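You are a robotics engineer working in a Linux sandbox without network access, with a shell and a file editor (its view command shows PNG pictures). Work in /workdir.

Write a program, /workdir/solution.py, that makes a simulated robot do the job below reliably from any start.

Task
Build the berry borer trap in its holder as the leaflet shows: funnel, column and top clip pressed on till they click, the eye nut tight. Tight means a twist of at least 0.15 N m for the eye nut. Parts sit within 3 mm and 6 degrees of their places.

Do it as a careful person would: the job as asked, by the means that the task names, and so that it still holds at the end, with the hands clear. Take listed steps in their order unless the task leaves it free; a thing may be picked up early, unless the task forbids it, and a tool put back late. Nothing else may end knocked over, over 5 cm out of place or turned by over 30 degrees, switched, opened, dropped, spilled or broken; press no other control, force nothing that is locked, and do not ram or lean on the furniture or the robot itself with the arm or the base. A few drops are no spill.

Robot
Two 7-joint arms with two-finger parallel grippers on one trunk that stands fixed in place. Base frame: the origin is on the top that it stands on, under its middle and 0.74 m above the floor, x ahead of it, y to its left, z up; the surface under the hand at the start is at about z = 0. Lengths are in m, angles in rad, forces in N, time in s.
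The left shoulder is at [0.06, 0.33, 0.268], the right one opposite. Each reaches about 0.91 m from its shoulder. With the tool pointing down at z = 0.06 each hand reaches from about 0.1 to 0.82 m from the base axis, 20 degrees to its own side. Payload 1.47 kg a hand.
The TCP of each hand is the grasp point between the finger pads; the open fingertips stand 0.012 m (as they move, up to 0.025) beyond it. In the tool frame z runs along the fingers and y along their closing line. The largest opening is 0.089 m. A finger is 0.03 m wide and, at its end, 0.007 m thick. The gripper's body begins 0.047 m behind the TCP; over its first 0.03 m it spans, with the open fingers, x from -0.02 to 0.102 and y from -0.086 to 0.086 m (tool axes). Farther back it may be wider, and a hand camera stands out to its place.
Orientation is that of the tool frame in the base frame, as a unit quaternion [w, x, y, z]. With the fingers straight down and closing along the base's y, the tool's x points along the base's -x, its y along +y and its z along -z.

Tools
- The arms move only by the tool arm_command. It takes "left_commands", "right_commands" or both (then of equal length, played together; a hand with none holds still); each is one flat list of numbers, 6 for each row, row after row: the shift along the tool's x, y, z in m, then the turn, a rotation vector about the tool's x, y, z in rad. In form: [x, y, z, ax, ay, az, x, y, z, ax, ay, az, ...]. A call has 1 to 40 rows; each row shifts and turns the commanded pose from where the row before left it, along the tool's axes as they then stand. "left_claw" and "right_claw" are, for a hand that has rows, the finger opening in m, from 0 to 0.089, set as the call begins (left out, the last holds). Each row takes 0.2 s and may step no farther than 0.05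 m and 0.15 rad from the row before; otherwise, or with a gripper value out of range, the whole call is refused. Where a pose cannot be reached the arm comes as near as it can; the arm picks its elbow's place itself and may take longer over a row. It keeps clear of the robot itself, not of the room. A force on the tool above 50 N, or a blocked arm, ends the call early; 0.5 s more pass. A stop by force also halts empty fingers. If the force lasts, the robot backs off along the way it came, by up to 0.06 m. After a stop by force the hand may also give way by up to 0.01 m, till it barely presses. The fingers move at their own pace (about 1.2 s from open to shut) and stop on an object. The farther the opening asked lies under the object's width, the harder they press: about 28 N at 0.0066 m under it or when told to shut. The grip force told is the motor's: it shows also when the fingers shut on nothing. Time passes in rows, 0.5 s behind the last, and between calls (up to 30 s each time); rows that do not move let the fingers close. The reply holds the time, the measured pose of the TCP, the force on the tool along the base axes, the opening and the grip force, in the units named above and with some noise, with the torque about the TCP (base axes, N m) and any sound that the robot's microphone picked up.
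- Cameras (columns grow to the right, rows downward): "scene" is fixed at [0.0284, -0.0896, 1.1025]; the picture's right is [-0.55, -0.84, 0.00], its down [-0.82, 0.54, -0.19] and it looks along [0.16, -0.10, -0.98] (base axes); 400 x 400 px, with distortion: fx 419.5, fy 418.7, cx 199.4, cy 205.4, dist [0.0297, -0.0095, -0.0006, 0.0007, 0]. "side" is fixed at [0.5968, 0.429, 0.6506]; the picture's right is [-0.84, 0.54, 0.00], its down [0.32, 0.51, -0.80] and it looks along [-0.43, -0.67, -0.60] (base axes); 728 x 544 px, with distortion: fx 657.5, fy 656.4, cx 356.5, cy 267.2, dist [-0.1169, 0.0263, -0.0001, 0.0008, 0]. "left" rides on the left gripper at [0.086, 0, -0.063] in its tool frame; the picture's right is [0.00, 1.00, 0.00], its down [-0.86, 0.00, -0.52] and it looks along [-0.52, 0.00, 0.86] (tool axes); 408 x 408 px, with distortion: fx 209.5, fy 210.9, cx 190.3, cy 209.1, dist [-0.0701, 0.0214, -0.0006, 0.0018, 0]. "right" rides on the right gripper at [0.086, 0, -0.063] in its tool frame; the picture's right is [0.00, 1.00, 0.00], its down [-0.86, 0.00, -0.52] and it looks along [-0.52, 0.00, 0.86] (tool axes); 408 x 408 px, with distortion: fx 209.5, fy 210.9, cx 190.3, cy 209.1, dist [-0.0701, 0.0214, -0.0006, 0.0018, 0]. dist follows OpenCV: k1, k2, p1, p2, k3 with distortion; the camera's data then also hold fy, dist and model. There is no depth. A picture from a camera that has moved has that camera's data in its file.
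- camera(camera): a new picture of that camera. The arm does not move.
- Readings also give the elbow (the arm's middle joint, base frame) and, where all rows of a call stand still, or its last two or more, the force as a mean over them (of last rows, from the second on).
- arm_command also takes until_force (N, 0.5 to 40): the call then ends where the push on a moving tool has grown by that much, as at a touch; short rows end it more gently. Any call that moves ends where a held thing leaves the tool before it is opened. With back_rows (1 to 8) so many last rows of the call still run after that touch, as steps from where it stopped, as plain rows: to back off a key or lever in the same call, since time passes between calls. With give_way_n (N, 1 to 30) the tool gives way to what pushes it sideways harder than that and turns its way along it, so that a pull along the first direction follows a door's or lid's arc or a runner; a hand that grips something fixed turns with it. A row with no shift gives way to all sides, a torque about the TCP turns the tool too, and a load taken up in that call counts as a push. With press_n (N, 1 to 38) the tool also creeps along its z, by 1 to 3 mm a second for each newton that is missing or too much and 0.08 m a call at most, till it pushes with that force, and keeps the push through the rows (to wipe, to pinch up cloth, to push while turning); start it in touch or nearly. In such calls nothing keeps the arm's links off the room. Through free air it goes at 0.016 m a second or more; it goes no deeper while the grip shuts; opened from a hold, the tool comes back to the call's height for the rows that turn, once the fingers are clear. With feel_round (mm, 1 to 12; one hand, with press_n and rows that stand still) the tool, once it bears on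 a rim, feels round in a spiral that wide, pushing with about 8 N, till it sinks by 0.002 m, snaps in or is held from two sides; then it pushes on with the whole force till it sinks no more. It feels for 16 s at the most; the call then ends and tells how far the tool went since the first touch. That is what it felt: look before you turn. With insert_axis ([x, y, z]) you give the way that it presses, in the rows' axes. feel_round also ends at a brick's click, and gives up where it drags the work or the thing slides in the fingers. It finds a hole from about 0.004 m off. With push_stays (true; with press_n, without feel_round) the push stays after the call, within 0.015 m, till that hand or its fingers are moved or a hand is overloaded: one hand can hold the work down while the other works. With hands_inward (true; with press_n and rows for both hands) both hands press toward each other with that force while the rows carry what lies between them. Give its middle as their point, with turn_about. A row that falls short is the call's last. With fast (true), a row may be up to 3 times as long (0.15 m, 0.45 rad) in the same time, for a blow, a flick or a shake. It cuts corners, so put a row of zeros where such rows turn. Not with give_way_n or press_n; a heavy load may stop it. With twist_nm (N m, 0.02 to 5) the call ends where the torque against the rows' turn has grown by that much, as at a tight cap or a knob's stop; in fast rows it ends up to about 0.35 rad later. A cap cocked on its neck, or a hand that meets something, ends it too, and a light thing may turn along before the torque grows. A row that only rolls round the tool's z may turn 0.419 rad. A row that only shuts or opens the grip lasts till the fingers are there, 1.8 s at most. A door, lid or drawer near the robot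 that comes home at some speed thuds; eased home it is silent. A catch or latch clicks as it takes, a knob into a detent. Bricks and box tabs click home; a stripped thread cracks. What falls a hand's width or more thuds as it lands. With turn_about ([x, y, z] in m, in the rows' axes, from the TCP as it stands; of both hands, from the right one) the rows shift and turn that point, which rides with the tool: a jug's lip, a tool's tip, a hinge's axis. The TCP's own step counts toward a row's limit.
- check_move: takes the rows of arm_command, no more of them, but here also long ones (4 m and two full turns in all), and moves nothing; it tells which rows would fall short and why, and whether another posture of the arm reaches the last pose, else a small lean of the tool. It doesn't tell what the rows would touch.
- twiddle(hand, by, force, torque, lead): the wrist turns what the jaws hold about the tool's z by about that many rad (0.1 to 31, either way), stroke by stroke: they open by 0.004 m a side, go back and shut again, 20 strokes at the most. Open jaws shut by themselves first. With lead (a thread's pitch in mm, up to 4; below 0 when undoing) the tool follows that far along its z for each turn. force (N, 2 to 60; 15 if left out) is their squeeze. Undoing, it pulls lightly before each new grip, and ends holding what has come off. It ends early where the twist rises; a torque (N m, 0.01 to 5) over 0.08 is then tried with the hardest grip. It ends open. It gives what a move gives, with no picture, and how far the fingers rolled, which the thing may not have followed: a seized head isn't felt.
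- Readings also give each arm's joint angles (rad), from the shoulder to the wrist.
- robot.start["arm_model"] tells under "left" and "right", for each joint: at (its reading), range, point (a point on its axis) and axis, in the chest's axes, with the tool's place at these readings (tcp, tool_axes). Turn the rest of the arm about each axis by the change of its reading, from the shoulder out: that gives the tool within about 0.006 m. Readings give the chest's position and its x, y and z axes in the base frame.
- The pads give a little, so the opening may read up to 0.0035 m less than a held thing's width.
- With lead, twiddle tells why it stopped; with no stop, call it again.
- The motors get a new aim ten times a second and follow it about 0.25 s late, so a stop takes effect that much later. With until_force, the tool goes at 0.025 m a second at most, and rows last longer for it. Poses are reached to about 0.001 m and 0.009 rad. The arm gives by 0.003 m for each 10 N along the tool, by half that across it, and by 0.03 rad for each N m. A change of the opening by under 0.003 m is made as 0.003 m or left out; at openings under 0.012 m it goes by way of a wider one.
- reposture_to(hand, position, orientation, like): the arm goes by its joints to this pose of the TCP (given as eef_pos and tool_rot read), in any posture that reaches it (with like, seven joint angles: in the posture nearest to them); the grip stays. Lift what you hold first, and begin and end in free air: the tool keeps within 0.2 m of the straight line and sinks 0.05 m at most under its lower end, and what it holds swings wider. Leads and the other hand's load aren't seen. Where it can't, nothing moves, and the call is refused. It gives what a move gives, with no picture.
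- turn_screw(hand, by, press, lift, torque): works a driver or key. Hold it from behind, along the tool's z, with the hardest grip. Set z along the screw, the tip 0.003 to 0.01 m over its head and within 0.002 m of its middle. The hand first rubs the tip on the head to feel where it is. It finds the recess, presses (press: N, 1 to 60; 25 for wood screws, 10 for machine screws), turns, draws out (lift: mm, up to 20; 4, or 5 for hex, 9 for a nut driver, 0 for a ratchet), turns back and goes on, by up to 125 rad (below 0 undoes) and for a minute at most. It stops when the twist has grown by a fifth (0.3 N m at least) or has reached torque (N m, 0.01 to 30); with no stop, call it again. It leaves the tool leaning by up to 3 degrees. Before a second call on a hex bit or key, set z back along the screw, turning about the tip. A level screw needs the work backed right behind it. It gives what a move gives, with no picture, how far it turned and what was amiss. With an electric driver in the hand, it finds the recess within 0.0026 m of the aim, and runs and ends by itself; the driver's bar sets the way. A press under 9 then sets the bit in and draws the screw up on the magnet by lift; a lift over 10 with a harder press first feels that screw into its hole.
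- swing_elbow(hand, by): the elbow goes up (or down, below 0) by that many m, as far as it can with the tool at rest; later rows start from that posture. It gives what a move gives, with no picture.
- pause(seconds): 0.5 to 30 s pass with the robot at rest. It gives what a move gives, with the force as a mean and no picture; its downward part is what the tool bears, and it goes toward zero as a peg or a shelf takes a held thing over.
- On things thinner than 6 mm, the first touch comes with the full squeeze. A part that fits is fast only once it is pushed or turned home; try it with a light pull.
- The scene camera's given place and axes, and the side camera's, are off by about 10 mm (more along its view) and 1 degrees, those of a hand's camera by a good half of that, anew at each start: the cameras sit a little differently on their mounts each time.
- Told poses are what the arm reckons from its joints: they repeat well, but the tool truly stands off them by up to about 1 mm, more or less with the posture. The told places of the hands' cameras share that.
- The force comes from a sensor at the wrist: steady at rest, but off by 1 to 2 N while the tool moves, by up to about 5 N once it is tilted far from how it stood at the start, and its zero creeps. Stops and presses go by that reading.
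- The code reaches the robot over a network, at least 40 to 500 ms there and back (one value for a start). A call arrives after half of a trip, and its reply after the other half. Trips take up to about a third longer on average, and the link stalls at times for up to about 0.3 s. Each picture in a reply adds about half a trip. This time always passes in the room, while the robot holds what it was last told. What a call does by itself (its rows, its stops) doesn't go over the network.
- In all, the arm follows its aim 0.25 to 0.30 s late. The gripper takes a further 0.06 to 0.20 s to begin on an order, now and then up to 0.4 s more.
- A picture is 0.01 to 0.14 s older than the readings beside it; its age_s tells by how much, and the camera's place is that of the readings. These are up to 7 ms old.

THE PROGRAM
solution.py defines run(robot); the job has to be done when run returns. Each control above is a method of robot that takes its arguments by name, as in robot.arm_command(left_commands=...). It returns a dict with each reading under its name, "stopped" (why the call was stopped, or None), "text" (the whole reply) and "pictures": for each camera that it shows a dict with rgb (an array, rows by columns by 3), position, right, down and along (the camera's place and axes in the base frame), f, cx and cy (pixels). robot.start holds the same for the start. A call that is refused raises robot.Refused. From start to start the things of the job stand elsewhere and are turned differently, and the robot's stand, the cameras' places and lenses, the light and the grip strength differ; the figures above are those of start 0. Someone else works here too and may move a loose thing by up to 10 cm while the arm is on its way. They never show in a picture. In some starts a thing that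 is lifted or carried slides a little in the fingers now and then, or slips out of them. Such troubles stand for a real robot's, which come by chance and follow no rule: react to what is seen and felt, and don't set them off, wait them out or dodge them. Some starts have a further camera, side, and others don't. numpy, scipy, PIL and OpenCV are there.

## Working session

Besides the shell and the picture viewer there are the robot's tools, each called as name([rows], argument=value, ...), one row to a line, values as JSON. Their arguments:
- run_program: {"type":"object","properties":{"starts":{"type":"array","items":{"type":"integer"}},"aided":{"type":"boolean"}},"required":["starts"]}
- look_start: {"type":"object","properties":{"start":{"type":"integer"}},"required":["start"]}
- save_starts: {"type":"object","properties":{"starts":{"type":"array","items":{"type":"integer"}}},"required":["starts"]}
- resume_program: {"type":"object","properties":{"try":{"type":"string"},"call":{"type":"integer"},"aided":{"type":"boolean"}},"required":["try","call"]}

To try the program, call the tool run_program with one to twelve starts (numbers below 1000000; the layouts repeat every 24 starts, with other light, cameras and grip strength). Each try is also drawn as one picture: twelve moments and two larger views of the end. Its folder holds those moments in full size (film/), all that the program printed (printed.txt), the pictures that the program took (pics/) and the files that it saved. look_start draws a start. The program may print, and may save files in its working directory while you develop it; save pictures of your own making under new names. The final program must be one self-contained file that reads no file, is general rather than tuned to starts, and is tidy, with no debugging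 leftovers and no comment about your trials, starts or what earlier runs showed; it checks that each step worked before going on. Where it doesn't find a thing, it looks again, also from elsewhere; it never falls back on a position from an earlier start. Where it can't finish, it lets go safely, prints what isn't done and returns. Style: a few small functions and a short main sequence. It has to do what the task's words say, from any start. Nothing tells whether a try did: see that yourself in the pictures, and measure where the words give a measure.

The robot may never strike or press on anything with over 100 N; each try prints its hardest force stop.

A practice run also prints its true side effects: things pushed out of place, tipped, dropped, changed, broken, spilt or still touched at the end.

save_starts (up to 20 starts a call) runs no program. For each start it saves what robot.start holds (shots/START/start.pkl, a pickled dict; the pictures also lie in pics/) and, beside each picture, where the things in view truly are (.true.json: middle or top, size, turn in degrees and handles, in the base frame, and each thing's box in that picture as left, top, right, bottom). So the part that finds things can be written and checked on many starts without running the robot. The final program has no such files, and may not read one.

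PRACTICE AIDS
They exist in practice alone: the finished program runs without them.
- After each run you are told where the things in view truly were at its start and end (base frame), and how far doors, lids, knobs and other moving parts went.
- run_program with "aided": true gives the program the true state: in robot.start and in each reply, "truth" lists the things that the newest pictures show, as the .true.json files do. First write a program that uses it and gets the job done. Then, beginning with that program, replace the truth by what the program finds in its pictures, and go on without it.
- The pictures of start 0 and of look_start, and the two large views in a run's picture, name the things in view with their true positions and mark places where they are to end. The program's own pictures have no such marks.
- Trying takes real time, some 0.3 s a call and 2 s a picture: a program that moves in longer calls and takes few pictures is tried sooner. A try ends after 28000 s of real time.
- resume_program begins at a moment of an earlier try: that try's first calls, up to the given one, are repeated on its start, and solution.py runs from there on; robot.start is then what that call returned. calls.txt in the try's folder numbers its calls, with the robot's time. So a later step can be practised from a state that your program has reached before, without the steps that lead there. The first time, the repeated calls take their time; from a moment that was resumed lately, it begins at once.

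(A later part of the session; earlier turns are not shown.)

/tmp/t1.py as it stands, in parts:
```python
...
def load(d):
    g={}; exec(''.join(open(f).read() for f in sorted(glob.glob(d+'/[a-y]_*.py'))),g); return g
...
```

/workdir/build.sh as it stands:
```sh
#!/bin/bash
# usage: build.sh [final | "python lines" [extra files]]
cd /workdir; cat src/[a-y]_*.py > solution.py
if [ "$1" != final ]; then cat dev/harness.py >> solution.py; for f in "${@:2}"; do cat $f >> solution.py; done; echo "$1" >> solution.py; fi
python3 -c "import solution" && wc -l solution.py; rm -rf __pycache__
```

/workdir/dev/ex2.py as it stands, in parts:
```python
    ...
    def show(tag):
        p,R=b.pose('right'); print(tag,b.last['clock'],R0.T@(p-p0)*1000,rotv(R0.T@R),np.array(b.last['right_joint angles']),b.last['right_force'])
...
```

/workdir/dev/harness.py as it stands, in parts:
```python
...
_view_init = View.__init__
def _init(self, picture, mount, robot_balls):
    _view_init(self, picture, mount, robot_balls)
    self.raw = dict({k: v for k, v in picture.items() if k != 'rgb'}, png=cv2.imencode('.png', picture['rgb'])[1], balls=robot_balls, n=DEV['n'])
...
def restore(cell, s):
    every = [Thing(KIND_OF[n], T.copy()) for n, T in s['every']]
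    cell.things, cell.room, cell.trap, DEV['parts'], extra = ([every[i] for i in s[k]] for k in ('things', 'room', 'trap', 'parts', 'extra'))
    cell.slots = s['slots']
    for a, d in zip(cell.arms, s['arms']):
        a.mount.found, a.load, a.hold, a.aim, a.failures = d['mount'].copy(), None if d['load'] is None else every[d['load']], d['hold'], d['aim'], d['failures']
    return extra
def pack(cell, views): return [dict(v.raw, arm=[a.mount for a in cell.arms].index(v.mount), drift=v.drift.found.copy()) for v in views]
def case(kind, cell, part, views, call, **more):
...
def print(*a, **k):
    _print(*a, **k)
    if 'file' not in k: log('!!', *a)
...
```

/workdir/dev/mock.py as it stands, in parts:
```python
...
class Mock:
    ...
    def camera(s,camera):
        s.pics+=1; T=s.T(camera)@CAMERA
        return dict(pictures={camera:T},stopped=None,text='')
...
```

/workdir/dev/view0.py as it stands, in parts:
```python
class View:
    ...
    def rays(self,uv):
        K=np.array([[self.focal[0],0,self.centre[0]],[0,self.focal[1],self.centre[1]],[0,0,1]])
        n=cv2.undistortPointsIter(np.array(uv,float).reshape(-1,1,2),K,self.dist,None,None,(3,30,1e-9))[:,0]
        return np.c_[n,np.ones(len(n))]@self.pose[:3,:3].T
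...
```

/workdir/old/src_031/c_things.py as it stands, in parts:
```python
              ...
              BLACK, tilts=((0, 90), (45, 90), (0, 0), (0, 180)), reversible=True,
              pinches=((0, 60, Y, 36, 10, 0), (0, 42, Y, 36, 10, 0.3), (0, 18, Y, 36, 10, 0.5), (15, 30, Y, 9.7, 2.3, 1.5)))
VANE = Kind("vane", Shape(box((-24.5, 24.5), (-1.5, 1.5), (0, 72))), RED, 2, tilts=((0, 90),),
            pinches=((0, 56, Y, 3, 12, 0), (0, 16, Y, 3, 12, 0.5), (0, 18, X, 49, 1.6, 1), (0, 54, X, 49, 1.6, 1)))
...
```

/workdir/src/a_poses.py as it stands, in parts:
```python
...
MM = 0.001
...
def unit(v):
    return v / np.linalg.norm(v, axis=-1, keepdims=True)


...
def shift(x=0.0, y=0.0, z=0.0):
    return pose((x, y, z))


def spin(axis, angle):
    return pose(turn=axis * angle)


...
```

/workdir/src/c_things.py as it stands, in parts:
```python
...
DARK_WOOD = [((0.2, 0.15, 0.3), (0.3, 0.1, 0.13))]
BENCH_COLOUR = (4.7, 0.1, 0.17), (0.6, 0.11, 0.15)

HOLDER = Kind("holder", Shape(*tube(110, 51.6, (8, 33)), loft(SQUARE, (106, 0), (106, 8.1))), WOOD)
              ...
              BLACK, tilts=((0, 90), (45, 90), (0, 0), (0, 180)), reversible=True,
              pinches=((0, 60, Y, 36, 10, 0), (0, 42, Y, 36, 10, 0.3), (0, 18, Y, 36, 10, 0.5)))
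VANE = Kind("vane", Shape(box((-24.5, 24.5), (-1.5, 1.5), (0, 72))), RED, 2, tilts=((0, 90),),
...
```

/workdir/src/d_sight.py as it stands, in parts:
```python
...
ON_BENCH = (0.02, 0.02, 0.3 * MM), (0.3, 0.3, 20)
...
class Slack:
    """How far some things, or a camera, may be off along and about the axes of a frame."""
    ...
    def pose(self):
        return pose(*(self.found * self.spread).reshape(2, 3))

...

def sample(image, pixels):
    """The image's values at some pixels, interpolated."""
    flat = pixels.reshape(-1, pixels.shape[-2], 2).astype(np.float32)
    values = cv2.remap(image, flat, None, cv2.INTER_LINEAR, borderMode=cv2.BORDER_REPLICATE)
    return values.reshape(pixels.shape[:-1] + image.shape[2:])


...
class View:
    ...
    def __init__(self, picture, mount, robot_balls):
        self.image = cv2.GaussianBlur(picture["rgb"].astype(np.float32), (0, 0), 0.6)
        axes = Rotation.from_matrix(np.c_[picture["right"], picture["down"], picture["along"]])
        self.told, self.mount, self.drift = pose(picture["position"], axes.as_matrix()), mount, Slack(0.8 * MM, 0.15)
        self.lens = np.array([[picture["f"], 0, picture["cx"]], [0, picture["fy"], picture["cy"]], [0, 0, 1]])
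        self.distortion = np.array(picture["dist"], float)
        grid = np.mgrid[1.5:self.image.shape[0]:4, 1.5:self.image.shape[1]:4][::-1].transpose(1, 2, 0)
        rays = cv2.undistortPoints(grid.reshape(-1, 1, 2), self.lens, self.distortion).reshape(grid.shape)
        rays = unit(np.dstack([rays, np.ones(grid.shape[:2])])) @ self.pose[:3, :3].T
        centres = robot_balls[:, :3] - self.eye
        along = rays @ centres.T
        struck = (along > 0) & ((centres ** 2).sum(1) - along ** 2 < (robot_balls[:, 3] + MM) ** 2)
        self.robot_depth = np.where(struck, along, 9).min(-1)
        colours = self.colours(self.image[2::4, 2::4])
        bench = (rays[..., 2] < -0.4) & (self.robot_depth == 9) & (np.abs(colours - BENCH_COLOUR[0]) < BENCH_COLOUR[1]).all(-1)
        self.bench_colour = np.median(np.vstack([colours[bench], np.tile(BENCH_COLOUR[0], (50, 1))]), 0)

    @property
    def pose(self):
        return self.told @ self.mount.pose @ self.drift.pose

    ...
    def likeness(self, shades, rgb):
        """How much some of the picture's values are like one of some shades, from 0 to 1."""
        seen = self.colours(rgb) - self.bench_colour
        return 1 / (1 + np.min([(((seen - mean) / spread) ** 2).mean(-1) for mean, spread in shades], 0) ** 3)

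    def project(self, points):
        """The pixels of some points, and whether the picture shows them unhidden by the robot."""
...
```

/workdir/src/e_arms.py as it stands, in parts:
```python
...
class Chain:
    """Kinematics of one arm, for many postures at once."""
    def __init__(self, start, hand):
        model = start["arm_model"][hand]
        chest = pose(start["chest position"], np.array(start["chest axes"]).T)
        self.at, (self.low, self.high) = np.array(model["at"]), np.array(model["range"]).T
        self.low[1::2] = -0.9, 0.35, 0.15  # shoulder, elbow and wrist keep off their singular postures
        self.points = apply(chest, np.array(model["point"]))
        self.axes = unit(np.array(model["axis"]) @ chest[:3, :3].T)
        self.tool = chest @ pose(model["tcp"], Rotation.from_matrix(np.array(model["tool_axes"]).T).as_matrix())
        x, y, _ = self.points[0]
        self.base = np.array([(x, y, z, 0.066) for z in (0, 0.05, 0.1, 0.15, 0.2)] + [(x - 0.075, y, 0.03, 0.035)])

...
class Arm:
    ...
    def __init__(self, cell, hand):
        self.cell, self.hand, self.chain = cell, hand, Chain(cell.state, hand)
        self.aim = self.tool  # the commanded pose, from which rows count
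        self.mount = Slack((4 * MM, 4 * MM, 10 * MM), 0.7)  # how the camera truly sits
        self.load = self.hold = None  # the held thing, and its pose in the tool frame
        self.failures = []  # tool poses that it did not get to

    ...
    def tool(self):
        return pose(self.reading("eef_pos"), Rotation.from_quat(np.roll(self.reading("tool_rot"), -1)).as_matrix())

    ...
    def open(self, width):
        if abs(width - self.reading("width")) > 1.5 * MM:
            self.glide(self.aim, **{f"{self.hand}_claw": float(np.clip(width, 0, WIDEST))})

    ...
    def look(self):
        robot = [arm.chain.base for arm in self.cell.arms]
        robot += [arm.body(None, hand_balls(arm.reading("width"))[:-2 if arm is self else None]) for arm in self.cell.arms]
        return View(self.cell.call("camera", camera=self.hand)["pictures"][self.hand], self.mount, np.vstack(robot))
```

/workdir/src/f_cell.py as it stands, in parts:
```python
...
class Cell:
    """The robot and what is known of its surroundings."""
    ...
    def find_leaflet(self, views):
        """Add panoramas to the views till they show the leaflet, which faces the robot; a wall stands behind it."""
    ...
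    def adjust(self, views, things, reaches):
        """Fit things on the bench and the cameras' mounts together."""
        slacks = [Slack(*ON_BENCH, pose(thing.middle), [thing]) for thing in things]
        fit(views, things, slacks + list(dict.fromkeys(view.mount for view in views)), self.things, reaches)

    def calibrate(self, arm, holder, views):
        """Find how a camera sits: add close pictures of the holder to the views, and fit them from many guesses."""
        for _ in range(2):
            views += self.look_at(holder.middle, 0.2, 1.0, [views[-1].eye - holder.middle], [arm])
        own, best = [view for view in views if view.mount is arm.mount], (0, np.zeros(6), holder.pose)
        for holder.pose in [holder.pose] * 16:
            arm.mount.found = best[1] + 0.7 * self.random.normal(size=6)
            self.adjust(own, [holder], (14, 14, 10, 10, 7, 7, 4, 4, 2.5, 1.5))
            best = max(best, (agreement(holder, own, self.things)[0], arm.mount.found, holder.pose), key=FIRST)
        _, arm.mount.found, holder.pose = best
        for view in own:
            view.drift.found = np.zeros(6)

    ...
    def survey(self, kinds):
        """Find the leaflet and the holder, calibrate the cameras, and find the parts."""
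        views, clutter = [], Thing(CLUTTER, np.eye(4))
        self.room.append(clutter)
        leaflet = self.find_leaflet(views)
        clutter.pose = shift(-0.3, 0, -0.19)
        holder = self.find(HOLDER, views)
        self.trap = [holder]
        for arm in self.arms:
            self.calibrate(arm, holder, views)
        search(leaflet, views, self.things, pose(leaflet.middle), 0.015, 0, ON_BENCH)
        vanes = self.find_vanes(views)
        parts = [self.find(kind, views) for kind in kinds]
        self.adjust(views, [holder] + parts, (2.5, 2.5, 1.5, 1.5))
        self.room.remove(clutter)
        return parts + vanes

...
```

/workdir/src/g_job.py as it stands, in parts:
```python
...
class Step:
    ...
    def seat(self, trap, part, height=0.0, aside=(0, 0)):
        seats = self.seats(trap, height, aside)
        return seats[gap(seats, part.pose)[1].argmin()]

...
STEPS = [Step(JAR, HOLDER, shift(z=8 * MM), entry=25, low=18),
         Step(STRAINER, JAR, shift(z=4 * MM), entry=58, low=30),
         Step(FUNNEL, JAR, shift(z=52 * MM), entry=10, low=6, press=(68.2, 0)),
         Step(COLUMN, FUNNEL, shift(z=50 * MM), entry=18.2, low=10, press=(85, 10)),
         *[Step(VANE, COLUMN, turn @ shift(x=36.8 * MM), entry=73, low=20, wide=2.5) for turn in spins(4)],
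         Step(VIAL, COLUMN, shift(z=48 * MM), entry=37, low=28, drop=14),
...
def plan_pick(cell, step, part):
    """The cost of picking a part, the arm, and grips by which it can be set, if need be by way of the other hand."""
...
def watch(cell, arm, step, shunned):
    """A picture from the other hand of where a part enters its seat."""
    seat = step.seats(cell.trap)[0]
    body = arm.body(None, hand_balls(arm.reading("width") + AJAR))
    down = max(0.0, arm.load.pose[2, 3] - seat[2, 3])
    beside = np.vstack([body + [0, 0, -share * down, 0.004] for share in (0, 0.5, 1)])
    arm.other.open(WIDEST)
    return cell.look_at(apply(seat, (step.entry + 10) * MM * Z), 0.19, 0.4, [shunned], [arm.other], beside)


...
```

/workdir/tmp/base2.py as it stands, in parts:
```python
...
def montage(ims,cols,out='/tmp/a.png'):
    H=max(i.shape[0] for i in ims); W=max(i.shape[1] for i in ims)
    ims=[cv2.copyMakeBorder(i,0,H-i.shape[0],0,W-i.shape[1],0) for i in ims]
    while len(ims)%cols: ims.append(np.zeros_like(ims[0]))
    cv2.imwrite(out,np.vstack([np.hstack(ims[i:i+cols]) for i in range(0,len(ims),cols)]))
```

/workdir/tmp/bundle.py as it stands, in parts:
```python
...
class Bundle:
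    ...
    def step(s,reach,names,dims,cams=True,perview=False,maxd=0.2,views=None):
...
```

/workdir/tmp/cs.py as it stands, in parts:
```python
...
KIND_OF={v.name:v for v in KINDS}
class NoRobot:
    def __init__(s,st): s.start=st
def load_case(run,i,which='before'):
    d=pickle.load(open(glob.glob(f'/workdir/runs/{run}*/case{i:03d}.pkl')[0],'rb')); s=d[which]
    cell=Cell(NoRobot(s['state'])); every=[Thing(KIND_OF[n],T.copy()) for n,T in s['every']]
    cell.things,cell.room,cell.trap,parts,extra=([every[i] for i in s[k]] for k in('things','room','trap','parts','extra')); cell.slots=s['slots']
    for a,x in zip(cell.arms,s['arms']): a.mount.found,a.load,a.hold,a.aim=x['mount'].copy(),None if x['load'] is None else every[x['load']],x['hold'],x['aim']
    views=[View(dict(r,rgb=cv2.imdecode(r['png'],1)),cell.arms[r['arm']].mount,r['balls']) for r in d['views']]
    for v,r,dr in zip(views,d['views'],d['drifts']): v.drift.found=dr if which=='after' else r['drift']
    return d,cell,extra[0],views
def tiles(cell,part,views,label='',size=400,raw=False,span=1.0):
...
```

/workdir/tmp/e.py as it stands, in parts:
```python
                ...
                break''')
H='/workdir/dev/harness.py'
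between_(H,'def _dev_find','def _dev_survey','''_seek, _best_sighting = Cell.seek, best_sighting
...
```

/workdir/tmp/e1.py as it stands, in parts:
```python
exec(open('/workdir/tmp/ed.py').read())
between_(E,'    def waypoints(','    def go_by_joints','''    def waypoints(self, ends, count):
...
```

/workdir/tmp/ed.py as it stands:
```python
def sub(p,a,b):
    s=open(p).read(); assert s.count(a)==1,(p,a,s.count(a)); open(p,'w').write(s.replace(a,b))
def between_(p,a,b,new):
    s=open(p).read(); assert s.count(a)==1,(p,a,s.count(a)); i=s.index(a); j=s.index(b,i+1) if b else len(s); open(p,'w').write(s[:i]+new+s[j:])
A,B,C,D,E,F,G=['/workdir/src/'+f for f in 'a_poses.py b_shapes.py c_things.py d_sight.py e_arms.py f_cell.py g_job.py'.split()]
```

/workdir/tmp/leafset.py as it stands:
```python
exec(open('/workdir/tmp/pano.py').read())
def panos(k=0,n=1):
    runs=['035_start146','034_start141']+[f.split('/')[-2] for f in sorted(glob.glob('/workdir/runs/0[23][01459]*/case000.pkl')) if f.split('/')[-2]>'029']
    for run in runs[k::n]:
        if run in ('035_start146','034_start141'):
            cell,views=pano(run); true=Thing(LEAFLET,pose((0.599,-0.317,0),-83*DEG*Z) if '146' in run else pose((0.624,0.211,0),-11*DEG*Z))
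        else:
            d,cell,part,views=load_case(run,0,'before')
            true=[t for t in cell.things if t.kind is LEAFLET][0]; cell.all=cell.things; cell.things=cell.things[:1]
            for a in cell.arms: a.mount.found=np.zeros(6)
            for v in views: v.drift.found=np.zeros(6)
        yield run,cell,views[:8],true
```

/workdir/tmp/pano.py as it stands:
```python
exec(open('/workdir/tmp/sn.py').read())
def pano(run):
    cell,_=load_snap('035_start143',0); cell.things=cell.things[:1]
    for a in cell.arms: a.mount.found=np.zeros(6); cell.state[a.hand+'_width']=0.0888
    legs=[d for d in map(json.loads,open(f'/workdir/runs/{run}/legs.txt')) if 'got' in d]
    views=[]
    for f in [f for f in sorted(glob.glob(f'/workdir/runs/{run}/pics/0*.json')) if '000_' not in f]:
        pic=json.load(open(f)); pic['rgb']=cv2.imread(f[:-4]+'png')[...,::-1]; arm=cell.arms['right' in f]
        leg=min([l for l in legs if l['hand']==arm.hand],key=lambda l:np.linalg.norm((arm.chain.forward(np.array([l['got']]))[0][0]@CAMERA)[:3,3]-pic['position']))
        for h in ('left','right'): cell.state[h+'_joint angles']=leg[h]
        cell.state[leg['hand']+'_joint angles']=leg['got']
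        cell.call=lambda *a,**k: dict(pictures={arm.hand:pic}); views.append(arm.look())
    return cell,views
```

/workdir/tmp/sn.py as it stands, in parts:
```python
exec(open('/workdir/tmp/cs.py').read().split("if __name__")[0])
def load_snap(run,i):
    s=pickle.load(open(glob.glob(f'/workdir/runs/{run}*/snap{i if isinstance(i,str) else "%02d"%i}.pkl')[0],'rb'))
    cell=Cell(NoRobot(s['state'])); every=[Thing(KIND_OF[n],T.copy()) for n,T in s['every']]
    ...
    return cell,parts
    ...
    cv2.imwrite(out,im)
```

```bash
cd /workdir && cat > /tmp/e3.py <<'EOF'
exec(open('/workdir/tmp/ed.py').read())
import re,glob
sub(C,'''(0, 18, Y, 36, 10, 0.5)))''','''(0, 18, Y, 36, 10, 0.5),
                       (0, 60, unit(X + Y), 34, 10, 1), (0, 22, unit(X + Y), 34, 10, 1.3)))''')
sub(C,'''BENCH_COLOUR = (4.7, 0.1, 0.17), (0.6, 0.11, 0.15)
''','')
sub(E,'-0.9, 0.35, 0.15','-1.1, 0.35, 0.15')
sub(D,'''        colours = self.colours(self.image[2::4, 2::4])
        bench = (rays[..., 2] < -0.4) & (self.robot_depth == 9) & (np.abs(colours - BENCH_COLOUR[0]) < BENCH_COLOUR[1]).all(-1)
        self.bench_colour = np.median(np.vstack([colours[bench], np.tile(BENCH_COLOUR[0], (50, 1))]), 0)
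''','')
sub(D,'self.colours(rgb) - self.bench_colour','self.colours(rgb) - self.camera.bench_colour')
sub(D,'''def sample(image''','''class Camera(Slack):
    """How a hand camera truly sits, and how it renders colours."""

    def __init__(self):
        super().__init__((4 * MM, 4 * MM, 10 * MM), 0.7)
        self.bench_colour = None

    def own(self, views):
        return [view for view in views if view.camera is self]

    def balance(self, views):
        """Take the bench's colour from those pictures that show it in front of the robot."""
        points, colours = np.mgrid[0.1:0.45:0.01, -0.25:0.25:0.01, :1].reshape(3, -1).T, []
        for view in self.own(views):
            pixels, shown = view.project(points)
            colours.append(view.colours(sample(view.image, pixels))[shown])
        self.bench_colour = np.median(np.vstack(colours), 0)


def sample(image''')
sub(D,'picture, mount, robot_balls','picture, camera, robot_balls')
sub(D,'axes.as_matrix()), mount, Slack','axes.as_matrix()), camera, Slack')
sub(E,'''        self.mount = Slack((4 * MM, 4 * MM, 10 * MM), 0.7)  # how the camera truly sits
''','')
sub(E,'''        self.cell, self.hand, self.chain = cell, hand, Chain(cell.state, hand)''','''        self.cell, self.hand, self.chain, self.camera = cell, hand, Chain(cell.state, hand), Camera()''')
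sub(F,'[view for view in views if view.mount is arm.mount]','arm.camera.own(views)')
sub(F,'list(dict.fromkeys(view.mount for view in views))','list(dict.fromkeys(view.camera for view in views))')
sub(F,'''            views.append(arm.look())
        return views
''','''            views.append(arm.look())
        for arm in self.arms:
            arm.camera.balance(views)
        return views
''')
sub(F,'pose(leaflet.middle), 0.015, 0, ON_BENCH)','pose(leaflet.middle), 0.025, 0.07, ON_BENCH)')
for f in [D,E,F]+glob.glob('/workdir/tmp/*.py')+glob.glob('/workdir/dev/*.py'):
    s=open(f).read(); open(f,'w').write(re.sub(r'\.mount\b','.camera',s))
H='/workdir/dev/harness.py'
sub(H,'dict(mount=a.camera.found.copy(),','dict(mount=a.camera.found.copy(), bench=a.camera.bench_colour,')
sub(H,'''d['aim'], d['failures']
''','''d['aim'], d['failures']
        a.camera.bench_colour = d.get('bench', np.array([4.7, 0.1, 0.17]))
''')
sub('/workdir/tmp/cs.py','''    return d,cell,extra[0],views''','''    for k,(a,x) in enumerate(zip(cell.arms,s['arms'])):
        if x.get('bench') is not None: a.camera.bench_colour=x['bench']
        elif i==0: a.camera.balance(views[:8]); BC[run,k]=a.camera.bench_colour
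        else:
            if (run,k) not in BC and glob.glob(f'/workdir/runs/{run}*/case000.pkl'): load_case(run,0)
            a.camera.bench_colour=BC.get((run,k),np.array([4.7,0.1,0.17]))
    return d,cell,extra[0],views''')
sub('/workdir/tmp/cs.py','class NoRobot','BC={}\nclass NoRobot')
sub('/workdir/tmp/pano.py','    return cell,views','    for a in cell.arms: a.camera.balance(views)\n    return cell,views')
EOF
python3 /tmp/e3.py; ./build.sh ""; export OMP_NUM_THREADS=1 OPENBLAS_NUM_THREADS=1; cat > /tmp/t6.py <<'EOF'
exec(open('/workdir/tmp/leafset.py').read())
out=[]
for run,cell,views,true in panos(int(sys.argv[1]),2):
    cell.panorama=lambda r:views
    R=[]; _s=sighting_at_rest
    def sighting_at_rest(*a): r=_s(*a); R.append(round(float(r[0]),2)); return r
    try: l=cell.find_leaflet([]); out.append((run[9:],R,int(1000*np.linalg.norm(l.middle-true.middle))))
    except Trouble: out.append((run,'NONE'))
    sighting_at_rest=_s
print(out)
EOF
(python3 /tmp/t6.py 0 & python3 /tmp/t6.py 1; wait)
cat > /tmp/t8.py <<'EOF'
exec(open('/workdir/tmp/sn.py').read())
for i in (0,1,2,3,4,8,9,10,11):
    cell,parts=load_snap('035_start143',i); step=STEPS[i]
    part=next(p for p in parts if p.kind is step.kind and p not in cell.trap)
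    cell.things=[t for t in cell.things if t is part or t in cell.trap or t not in parts]
    for a in cell.arms: a.failures=[]
    out=[]
    for rest,tilt in zip(part.kind.rests,part.kind.tilts):
        c=[]
        for ang in (0.3,2.2,4.4):
            part.pose=shift(0.3,0.08)@spin(Z,ang)@rest; c.append(round(float(plan_pick(cell,step,part)[0]),1))
        out.append((tilt,c))
    print(part.name,len(part.kind.grips),out,flush=True)
EOF
python3 /tmp/t8.py
```

```text
1906 solution.py
[('141', [0.27], 6), ('104', [0.63], 0), ('106', [0.43], 0), ('108', [0.33], 3), ('110', [0.48], 2), ('112', [0.63], 0), ('6', [0.38], 1), ('114', [0.55], 2), ('116', [0.41], 6), ('118', [0.58], 3), ('120', [0.44], 0), ('122', [0.47], 2), ('124', [0.4], 4), ('126', [0.48], 2), ('128', [0.52], 3), ('130', [0.44], 1), ('133', [0.39], 4), ('135', [0.46], 5), ('137', [0.52], 2), ('139', [0.36], 7), ('142', [0.61], 1), ('144', [0.48], 4), ('147', [0.46], 3), ('150', [0.55], 1), ('160', [0.47], 4)]
[('146', [0.26], 7), ('103', [0.57], 0), ('105', [0.53], 1), ('107', [0.46], 0), ('109', [0.51], 0), ('111', [0.53], 2), ('5', [0.56], 0), ('113', [0.51], 4), ('115', [0.49], 3), ('117', [0.5], 7), ('119', [0.52], 4), ('121', [0.47], 1), ('123', [0.56], 3), ('125', [0.41], 10), ('127', [0.33], 6), ('129', [0.48], 5), ('131', [0.46], 4), ('134', [0.37], 2), ('136', [0.58], 9), ('138', [0.34], 7), ('140', [0.42], 2), ('143', [0.65], 4), ('145', [0.57], 2), ('149', [0.55], 1), ('151', [0.44], 2), ('165', [0.43], 7)]
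catch jar 392 [((0, 0), [0.5, 0.5, 0.5]), ((0, 90), [1.8, 1.9, 1.8]), ((0, 180), [3.2, 3.2, 3.2])]
lift strainer 616 [((0, 0), [0.7, 0.7, 0.7]), ((0, 102), [4.1, 4.1, 4.1])]
funnel 184 [((0, 0), [0.4, 0.3, 0.4]), ((0, 52), [0.9, 0.9, 1.0]), ((0, 180), [2.9, 2.9, 3.0])]
column 844 [((0, 90), [1.9, 1.7, 1.7]), ((45, 90), [4.3, 4.2, 4.2]), ((0, 0), [0.3, 0.3, 0.3]), ((0, 180), [3.0, 2.9, 2.9])]
vane 952 [((0, 90), [4.7, 4.7, 4.7])]
lure vial 542 [((0, 0), [0.6, 0.6, 0.6]), ((0, 90), [4.7, 3.6, 3.5]), ((0, 180), [3.4, 3.4, 3.4])]
top clip 260 [((0, 0), [1.1, 1.1, 1.1]), ((0, 112), [3.5, 2.8, 2.8]), ((45, 90), [5.6, 3.3, 5.6])]
rain roof 132 [((0, 0), [0.7, 0.7, 0.7]), ((0, 152), [4.6, 4.6, 4.8]), ((0, 180), [5.8, 5.8, 5.8])]
eye nut 492 [((0, 110), [4.1, 4.2, 4.2]), ((0, 0), [0.6, 0.6, 0.6])]
```

```bash
cd /workdir && for r in 144 145 151; do echo "== $r"; grep -B4 -A0 '^!! the vane is not\|no hold\|blocked' runs/035_start$r/trace.txt | cut -c1-210; done; ls shots | wc -l
```

```text
== 144
163 arm_co R pick>grasp>grasp>move {'rows': '1:[-0.2, -0.6, 14.2][-0.2, -0.0, -0.4]'} t306 p[367.7, -460.4, 124.0] w17.0 F[-0.8, -0.4, 0.4] 
164 arm_co R pick>grasp>grasp>touch {'until_force': 6, 'rows': '12:[0.0, -0.0, 56.1][0.0, 0.0, 0.0]'} t309 p[368.5, -445.5, 69.4] w17.0 F[-0.5, -0.4, 0.2] 
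165 arm_co R pick>grasp>grasp>open {'right_claw': 0.0} t311 p[368.4, -445.5, 69.4] w3.0 F[-0.3, 0.0, 0.3] 
166 arm_co R pick {'rows': '4:[-20.6, 0.0, -77.4][-0.0, -0.0, 0.0]'} t312 p[367.8, -445.8, 149.6] w0.0 F[-0.7, -0.3, 0.2] stopped in row 4 (right hand): the held thing left the tool; the commanded pose is now t
!! the vane is not where it was
--
   CASE 56 load eye nut: True ratings [0.32, 0.32] moved [0.1, 0.0, -0.2] turned [-0.2, -0.9, -0.3] cpu 1.3
458 arm_co R lower>touch {'until_force': 5, 'rows': '5:[5.2, 0.2, 4.2][0.1, -1.0, -0.4]'} t844 p[286.6, -214.7, 289.0] w5.9 F[-1.2, -1.1, 0.3] 
459 arm_co R lower>touch {'until_force': 3, 'rows': '10:[10.3, 0.1, 9.8][0.1, 0.1, 0.1]'} t846 p[286.7, -214.4, 281.3] w5.9 F[-1.4, -1.2, 1.2] stopped in row 8 (right hand): FORCE
460 arm_co R release>open {'right_claw': 0.0199} t847 p[286.7, -214.4, 281.3] w20.0 F[-1.2, -0.9, 0.3] 
461 arm_co R release>move {'rows': '3:[0.0, 0.0, -50.0][0.0, 0.0, 0.0]'} t848 p[289.4, -214.9, 284.4] w20.0 F[-1.1, -1.3, 0.1] stops so far: 1 | stopped in row 2 (left hand): the arm was blocked (arm near the o
!! the right hand did not get there (stopped in row 2 (left hand): the arm was blocked (arm near the other arm); the commanded pose is now the measured one)
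== 145
221 arm_co L pick>grasp>grasp>move {'rows': '1:[0.1, 0.7, 14.0][0.0, -0.1, -0.3]'} t480 p[379.0, -247.6, 129.0] w16.8 F[-0.1, 0.5, 0.2] 
222 arm_co L pick>grasp>grasp>touch {'until_force': 6, 'rows': '12:[-0.1, -0.1, 56.2][-0.0, 0.0, 0.0]'} t483 p[378.6, -247.8, 72.2] w16.8 F[0.6, 0.4, 0.1] 
223 arm_co L pick>grasp>grasp>open {'left_claw': 0.0} t485 p[378.5, -247.6, 71.9] w2.8 F[0.8, 0.5, 0.1] 
224 arm_co L pick {'rows': '4:[-0.1, -0.4, -80.2][-0.0, -0.0, 0.0]'} t487 p[378.0, -247.6, 152.4] w0.0 F[0.4, 0.2, -0.1] stopped in row 4 (left hand): the held thing left the tool; the commanded pose is now the
!! the vane is not where it was
--
   CASE 29 load vane: True ratings [0.5] moved [-0.2, 0.5, -0.6] turned [-0.1, 0.4, -0.3] cpu 0.3
252 arm_co L present>hand_over>grasp>grasp>move {'rows': '1:[0.7, 0.5, 13.5][-0.1, -0.5, 0.3]'} t544 p[454.2, -66.7, 169.0] w16.8 F[0.0, 0.7, 0.5] 
253 arm_co L present>hand_over>grasp>grasp>touch {'until_force': 6, 'rows': '12:[0.1, 0.0, 56.0][0.0, -0.0, 0.1]'} t547 p[462.9, -102.8, 162.5] w16.8 F[0.4, 0.7, 1.7] stopped in row 10 (left hand): FORCE
254 arm_co L present>hand_over>grasp>grasp {'rows': '3:[1.9, 0.2, -51.6][0.4, -0.4, 0.1]'} t548 p[448.4, -53.2, 170.3] w16.8 F[-0.1, 0.7, 0.5] 
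!! the left hand got no hold of the vane
== 151
217 arm_co L pick>grasp>grasp>move {'rows': '1:[-0.0, -0.2, 13.9][-0.1, -0.0, 0.4]'} t463 p[380.9, -219.2, 128.5] w16.7 F[0.1, 0.1, 0.5] 
218 arm_co L pick>grasp>grasp>touch {'until_force': 6, 'rows': '12:[-0.2, 0.1, 56.0][-0.0, -0.0, 0.1]'} t466 p[380.1, -218.5, 71.6] w16.7 F[0.4, 0.0, 0.7] 
219 arm_co L pick>grasp>grasp>open {'left_claw': 0.0} t468 p[380.5, -218.5, 71.8] w2.9 F[1.0, 0.0, 0.7] 
220 arm_co L pick {'rows': '4:[-0.0, -0.0, -80.3][-0.1, 0.0, -0.1]'} t470 p[380.1, -218.2, 152.3] w0.0 F[0.1, -0.1, 0.5] stopped in row 4 (left hand): the held thing left the tool; the commanded pose is now the
!! the vane is not where it was
50
```

save_starts(starts=[200,201,202,203,205,206,207,208,209,210,211,212,213,214,215,216,217,218,219,221])

```text
shots/200: start.pkl, pics/000_scene.true.json, pics/000_right.true.json, pics/000_left.true.json, pics/000_side.true.json
shots/201: start.pkl, pics/000_scene.true.json, pics/000_right.true.json, pics/000_left.true.json, pics/000_side.true.json
shots/202: start.pkl, pics/000_scene.true.json, pics/000_right.true.json, pics/000_left.true.json, pics/000_side.true.json
shots/203: start.pkl, pics/000_scene.true.json, pics/000_right.true.json, pics/000_left.true.json, pics/000_side.true.json
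shots/205: start.pkl, pics/000_scene.true.json, pics/000_right.true.json, pics/000_left.true.json, pics/000_side.true.json
shots/206: start.pkl, pics/000_scene.true.json, pics/000_right.true.json, pics/000_left.true.json, pics/000_side.true.json
shots/207: start.pkl, pics/000_scene.true.json, pics/000_right.true.json, pics/000_left.true.json, pics/000_side.true.json
shots/208: start.pkl, pics/000_scene.true.json, pics/000_right.true.json, pics/000_left.true.json, pics/000_side.true.json
shots/209: start.pkl, pics/000_scene.true.json, pics/000_right.true.json, pics/000_left.true.json, pics/000_side.true.json
shots/210: start.pkl, pics/000_scene.true.json, pics/000_right.true.json, pics/000_left.true.json, pics/000_side.true.json
shots/211: start.pkl, pics/000_scene.true.json, pics/000_right.true.json, pics/000_left.true.json, pics/000_side.true.json
shots/212: start.pkl, pics/000_scene.true.json, pics/000_right.true.json, pics/000_left.true.json, pics/000_side.true.json
shots/213: start.pkl, pics/000_scene.true.json, pics/000_right.true.json, pics/000_left.true.json, pics/000_side.true.json
shots/214: start.pkl, pics/000_scene.true.json, pics/000_right.true.json, pics/000_left.true.json, pics/000_side.true.json
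shots/215: start.pkl, pics/000_scene.true.json, pics/000_right.true.json, pics/000_left.true.json, pics/000_side.true.json
shots/216: start.pkl, pics/000_scene.true.json, pics/000_right.true.json, pics/000_left.true.json, pics/000_side.true.json
shots/217: start.pkl, pics/000_scene.true.json, pics/000_right.true.json, pics/000_left.true.json, pics/000_side.true.json
shots/218: start.pkl, pics/000_scene.true.json, pics/000_right.true.json, pics/000_left.true.json, pics/000_side.true.json
shots/219: start.pkl, pics/000_scene.true.json, pics/000_right.true.json, pics/000_left.true.json, pics/000_side.true.json
shots/221: start.pkl, pics/000_scene.true.json, pics/000_right.true.json, pics/000_left.true.json, pics/000_side.true.json
```

save_starts(starts=[222,223,224,225,226,227,229,230,231,232,233,234,235,236,237,238,239,240,241,242])

```text
shots/222: start.pkl, pics/000_scene.true.json, pics/000_right.true.json, pics/000_left.true.json, pics/000_side.true.json
shots/223: start.pkl, pics/000_scene.true.json, pics/000_right.true.json, pics/000_left.true.json, pics/000_side.true.json
shots/224: start.pkl, pics/000_scene.true.json, pics/000_right.true.json, pics/000_left.true.json, pics/000_side.true.json
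shots/225: start.pkl, pics/000_scene.true.json, pics/000_right.true.json, pics/000_left.true.json, pics/000_side.true.json
shots/226: start.pkl, pics/000_scene.true.json, pics/000_right.true.json, pics/000_left.true.json, pics/000_side.true.json
shots/227: start.pkl, pics/000_scene.true.json, pics/000_right.true.json, pics/000_left.true.json, pics/000_side.true.json
shots/229: start.pkl, pics/000_scene.true.json, pics/000_right.true.json, pics/000_left.true.json, pics/000_side.true.json
shots/230: start.pkl, pics/000_scene.true.json, pics/000_right.true.json, pics/000_left.true.json, pics/000_side.true.json
shots/231: start.pkl, pics/000_scene.true.json, pics/000_right.true.json, pics/000_left.true.json, pics/000_side.true.json
shots/232: start.pkl, pics/000_scene.true.json, pics/000_right.true.json, pics/000_left.true.json, pics/000_side.true.json
shots/233: start.pkl, pics/000_scene.true.json, pics/000_right.true.json, pics/000_left.true.json, pics/000_side.true.json
shots/234: start.pkl, pics/000_scene.true.json, pics/000_right.true.json, pics/000_left.true.json, pics/000_side.true.json
shots/235: start.pkl, pics/000_scene.true.json, pics/000_right.true.json, pics/000_left.true.json, pics/000_side.true.json
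shots/236: start.pkl, pics/000_scene.true.json, pics/000_right.true.json, pics/000_left.true.json, pics/000_side.true.json
shots/237: start.pkl, pics/000_scene.true.json, pics/000_right.true.json, pics/000_left.true.json, pics/000_side.true.json
shots/238: start.pkl, pics/000_scene.true.json, pics/000_right.true.json, pics/000_left.true.json, pics/000_side.true.json
shots/239: start.pkl, pics/000_scene.true.json, pics/000_right.true.json, pics/000_left.true.json, pics/000_side.true.json
shots/240: start.pkl, pics/000_scene.true.json, pics/000_right.true.json, pics/000_left.true.json, pics/000_side.true.json
shots/241: start.pkl, pics/000_scene.true.json, pics/000_right.true.json, pics/000_left.true.json, pics/000_side.true.json
shots/242: start.pkl, pics/000_scene.true.json, pics/000_right.true.json, pics/000_left.true.json, pics/000_side.true.json
```

save_starts(starts=[243,245,246,247,248,249,250,251,252,253,254,255,256,257,258,259,260,261,262,263])

```text
shots/243: start.pkl, pics/000_scene.true.json, pics/000_right.true.json, pics/000_left.true.json, pics/000_side.true.json
shots/245: start.pkl, pics/000_scene.true.json, pics/000_right.true.json, pics/000_left.true.json, pics/000_side.true.json
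shots/246: start.pkl, pics/000_scene.true.json, pics/000_right.true.json, pics/000_left.true.json, pics/000_side.true.json
shots/247: start.pkl, pics/000_scene.true.json, pics/000_right.true.json, pics/000_left.true.json, pics/000_side.true.json
shots/248: start.pkl, pics/000_scene.true.json, pics/000_right.true.json, pics/000_left.true.json, pics/000_side.true.json
shots/249: start.pkl, pics/000_scene.true.json, pics/000_right.true.json, pics/000_left.true.json, pics/000_side.true.json
shots/250: start.pkl, pics/000_scene.true.json, pics/000_right.true.json, pics/000_left.true.json, pics/000_side.true.json
shots/251: start.pkl, pics/000_scene.true.json, pics/000_right.true.json, pics/000_left.true.json, pics/000_side.true.json
start 252: the simulator could not run this start; take another
shots/253: start.pkl, pics/000_scene.true.json, pics/000_right.true.json, pics/000_left.true.json, pics/000_side.true.json
shots/254: start.pkl, pics/000_scene.true.json, pics/000_right.true.json, pics/000_left.true.json, pics/000_side.true.json
shots/255: start.pkl, pics/000_scene.true.json, pics/000_right.true.json, pics/000_left.true.json, pics/000_side.true.json
shots/256: start.pkl, pics/000_scene.true.json, pics/000_right.true.json, pics/000_left.true.json, pics/000_side.true.json
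shots/257: start.pkl, pics/000_scene.true.json, pics/000_right.true.json, pics/000_left.true.json, pics/000_side.true.json
shots/258: start.pkl, pics/000_scene.true.json, pics/000_right.true.json, pics/000_left.true.json, pics/000_side.true.json
shots/259: start.pkl, pics/000_scene.true.json, pics/000_right.true.json, pics/000_left.true.json, pics/000_side.true.json
shots/260: start.pkl, pics/000_scene.true.json, pics/000_right.true.json, pics/000_left.true.json, pics/000_side.true.json
shots/261: start.pkl, pics/000_scene.true.json, pics/000_right.true.json, pics/000_left.true.json, pics/000_side.true.json
shots/262: start.pkl, pics/000_scene.true.json, pics/000_right.true.json, pics/000_left.true.json, pics/000_side.true.json
shots/263: start.pkl, pics/000_scene.true.json, pics/000_right.true.json, pics/000_left.true.json, pics/000_side.true.json
```

save_starts(starts=[264,265,266,267,268,269,270,271,272,273,274,275,276,277,278,279,280,281,282,283])

```text
shots/264: start.pkl, pics/000_scene.true.json, pics/000_right.true.json, pics/000_left.true.json, pics/000_side.true.json
shots/265: start.pkl, pics/000_scene.true.json, pics/000_right.true.json, pics/000_left.true.json, pics/000_side.true.json
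shots/266: start.pkl, pics/000_scene.true.json, pics/000_right.true.json, pics/000_left.true.json, pics/000_side.true.json
shots/267: start.pkl, pics/000_scene.true.json, pics/000_right.true.json, pics/000_left.true.json, pics/000_side.true.json
shots/268: start.pkl, pics/000_scene.true.json, pics/000_right.true.json, pics/000_left.true.json, pics/000_side.true.json
shots/269: start.pkl, pics/000_scene.true.json, pics/000_right.true.json, pics/000_left.true.json, pics/000_side.true.json
shots/270: start.pkl, pics/000_scene.true.json, pics/000_right.true.json, pics/000_left.true.json, pics/000_side.true.json
shots/271: start.pkl, pics/000_scene.true.json, pics/000_right.true.json, pics/000_left.true.json, pics/000_side.true.json
shots/272: start.pkl, pics/000_scene.true.json, pics/000_right.true.json, pics/000_left.true.json, pics/000_side.true.json
shots/273: start.pkl, pics/000_scene.true.json, pics/000_right.true.json, pics/000_left.true.json, pics/000_side.true.json
shots/274: start.pkl, pics/000_scene.true.json, pics/000_right.true.json, pics/000_left.true.json, pics/000_side.true.json
shots/275: start.pkl, pics/000_scene.true.json, pics/000_right.true.json, pics/000_left.true.json, pics/000_side.true.json
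shots/276: start.pkl, pics/000_scene.true.json, pics/000_right.true.json, pics/000_left.true.json, pics/000_side.true.json
shots/277: start.pkl, pics/000_scene.true.json, pics/000_right.true.json, pics/000_left.true.json, pics/000_side.true.json
shots/278: start.pkl, pics/000_scene.true.json, pics/000_right.true.json, pics/000_left.true.json, pics/000_side.true.json
shots/279: start.pkl, pics/000_scene.true.json, pics/000_right.true.json, pics/000_left.true.json, pics/000_side.true.json
shots/280: start.pkl, pics/000_scene.true.json, pics/000_right.true.json, pics/000_left.true.json, pics/000_side.true.json
shots/281: start.pkl, pics/000_scene.true.json, pics/000_right.true.json, pics/000_left.true.json, pics/000_side.true.json
shots/282: start.pkl, pics/000_scene.true.json, pics/000_right.true.json, pics/000_left.true.json, pics/000_side.true.json
shots/283: start.pkl, pics/000_scene.true.json, pics/000_right.true.json, pics/000_left.true.json, pics/000_side.true.json
```

save_starts(starts=[284,285,286,287,288,289,290,291,292,293,294,295,296,297,298,299,300,301,302,303])

```text
shots/284: start.pkl, pics/000_scene.true.json, pics/000_right.true.json, pics/000_left.true.json, pics/000_side.true.json
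shots/285: start.pkl, pics/000_scene.true.json, pics/000_right.true.json, pics/000_left.true.json, pics/000_side.true.json
shots/286: start.pkl, pics/000_scene.true.json, pics/000_right.true.json, pics/000_left.true.json, pics/000_side.true.json
shots/287: start.pkl, pics/000_scene.true.json, pics/000_right.true.json, pics/000_left.true.json, pics/000_side.true.json
shots/288: start.pkl, pics/000_scene.true.json, pics/000_right.true.json, pics/000_left.true.json, pics/000_side.true.json
shots/289: start.pkl, pics/000_scene.true.json, pics/000_right.true.json, pics/000_left.true.json, pics/000_side.true.json
shots/290: start.pkl, pics/000_scene.true.json, pics/000_right.true.json, pics/000_left.true.json, pics/000_side.true.json
shots/291: start.pkl, pics/000_scene.true.json, pics/000_right.true.json, pics/000_left.true.json, pics/000_side.true.json
shots/292: start.pkl, pics/000_scene.true.json, pics/000_right.true.json, pics/000_left.true.json, pics/000_side.true.json
shots/293: start.pkl, pics/000_scene.true.json, pics/000_right.true.json, pics/000_left.true.json, pics/000_side.true.json
shots/294: start.pkl, pics/000_scene.true.json, pics/000_right.true.json, pics/000_left.true.json, pics/000_side.true.json
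shots/295: start.pkl, pics/000_scene.true.json, pics/000_right.true.json, pics/000_left.true.json, pics/000_side.true.json
shots/296: start.pkl, pics/000_scene.true.json, pics/000_right.true.json, pics/000_left.true.json, pics/000_side.true.json
shots/297: start.pkl, pics/000_scene.true.json, pics/000_right.true.json, pics/000_left.true.json, pics/000_side.true.json
shots/298: start.pkl, pics/000_scene.true.json, pics/000_right.true.json, pics/000_left.true.json, pics/000_side.true.json
shots/299: start.pkl, pics/000_scene.true.json, pics/000_right.true.json, pics/000_left.true.json, pics/000_side.true.json
shots/300: start.pkl, pics/000_scene.true.json, pics/000_right.true.json, pics/000_left.true.json, pics/000_side.true.json
shots/301: start.pkl, pics/000_scene.true.json, pics/000_right.true.json, pics/000_left.true.json, pics/000_side.true.json
shots/302: start.pkl, pics/000_scene.true.json, pics/000_right.true.json, pics/000_left.true.json, pics/000_side.true.json
shots/303: start.pkl, pics/000_scene.true.json, pics/000_right.true.json, pics/000_left.true.json, pics/000_side.true.json
```

```bash
cd /workdir && export OMP_NUM_THREADS=1 OPENBLAS_NUM_THREADS=1; cat > tmp/light.py <<'EOF'
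exec(open('/workdir/tmp/sn.py').read())
rows=[];ims={}
for f in glob.glob('/workdir/shots/[23]??/start.pkl'):
    n=int(f.split('/')[-2]); s=pickle.load(open(f,'rb')); cell=Cell(NoRobot(s)); cell.call=lambda *a,**k:s
    for k,a in enumerate(cell.arms):
        v=a.look(); P=np.mgrid[0.05:0.5:0.01, -0.5:0.25:0.01, :1].reshape(3, -1).T; p,sh=v.project(P)
        if sh.sum()<50: continue
        c=np.median(v.colours(sample(v.image,p))[sh],0)
        g=s['pictures'][a.hand]['rgb'].astype(np.float32); d=g[...,0]-g[...,2]; g=g.mean(2)
        noise=np.median(np.abs(g-cv2.GaussianBlur(g,(0,0),1))[sample(g,p).astype(int)[sh]*0+p[sh][:,1].astype(int),p[sh][:,0].astype(int)])
        gr=lambda i:np.percentile(np.hypot(cv2.Sobel(i,-1,1,0),cv2.Sobel(i,-1,0,1)),99.7)
        rows.append((n,k,*c,noise,gr(g)/gr(cv2.GaussianBlur(g,(0,0),2)))); ims[n,k]=s['pictures'][a.hand]['rgb'][...,::-1].copy()
R=np.array(rows); show=[]
for j,name in enumerate(['bright','rg','yb','noise','sharp']):
    o=np.argsort(R[:,j+2]); print(name,np.median(R[:,j+2]).round(2),[(int(R[i,0]),int(R[i,1]),round(float(R[i,j+2]),2)) for i in [*o[:4],*o[-4:]]])
    for i in (o[0],o[-1]): im=ims[int(R[i,0]),int(R[i,1])].copy(); cv2.putText(im,f'{int(R[i,0])} {name}',(5,400),0,0.8,(0,255,255),2); show.append(im)
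montage(show,5)
EOF
python3 tmp/light.py; cat > /tmp/e4.py <<'EOF'
exec(open('/workdir/tmp/ed.py').read())
sub(G,'''    down = max(0.0, arm.load.pose[2, 3] - seat[2, 3])
    beside = np.vstack([body + [0, 0, -share * down, 0.004] for share in (0, 0.5, 1)])
''','''    down = min(0.0, seat[2, 3] - arm.load.pose[2, 3]) * Z
    beside = np.vstack([body + [*way, 4 * MM] for way in (0 * down, down / 2, down, down - 0.05 * arm.tool[:3, 2])])
''')
EOF
python3 /tmp/e4.py; ./build.sh ""
```

```text
bright 4.66 [(254, 0, 4.34), (302, 0, 4.38), (277, 0, 4.39), (293, 0, 4.4), (213, 1, 4.92), (257, 1, 4.93), (296, 1, 4.95), (217, 1, 4.96)]
rg 0.1 [(282, 0, -0.04), (283, 0, -0.01), (281, 0, 0.0), (234, 0, 0.01), (285, 1, 0.17), (236, 1, 0.18), (201, 1, 0.19), (224, 1, 0.24)]
yb 0.18 [(234, 0, 0.01), (282, 0, 0.03), (216, 0, 0.03), (281, 0, 0.05), (202, 1, 0.3), (201, 1, 0.31), (236, 1, 0.33), (224, 1, 0.36)]
noise 0.92 [(270, 0, 0.4), (210, 0, 0.43), (290, 0, 0.44), (264, 0, 0.45), (221, 1, 1.56), (218, 1, 1.63), (211, 0, 1.67), (212, 1, 1.76)]
sharp 2.39 [(268, 1, 1.75), (290, 1, 1.78), (225, 1, 1.81), (210, 0, 1.81), (276, 0, 3.08), (248, 0, 3.08), (207, 0, 3.09), (242, 1, 3.18)]
1906 solution.py
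```

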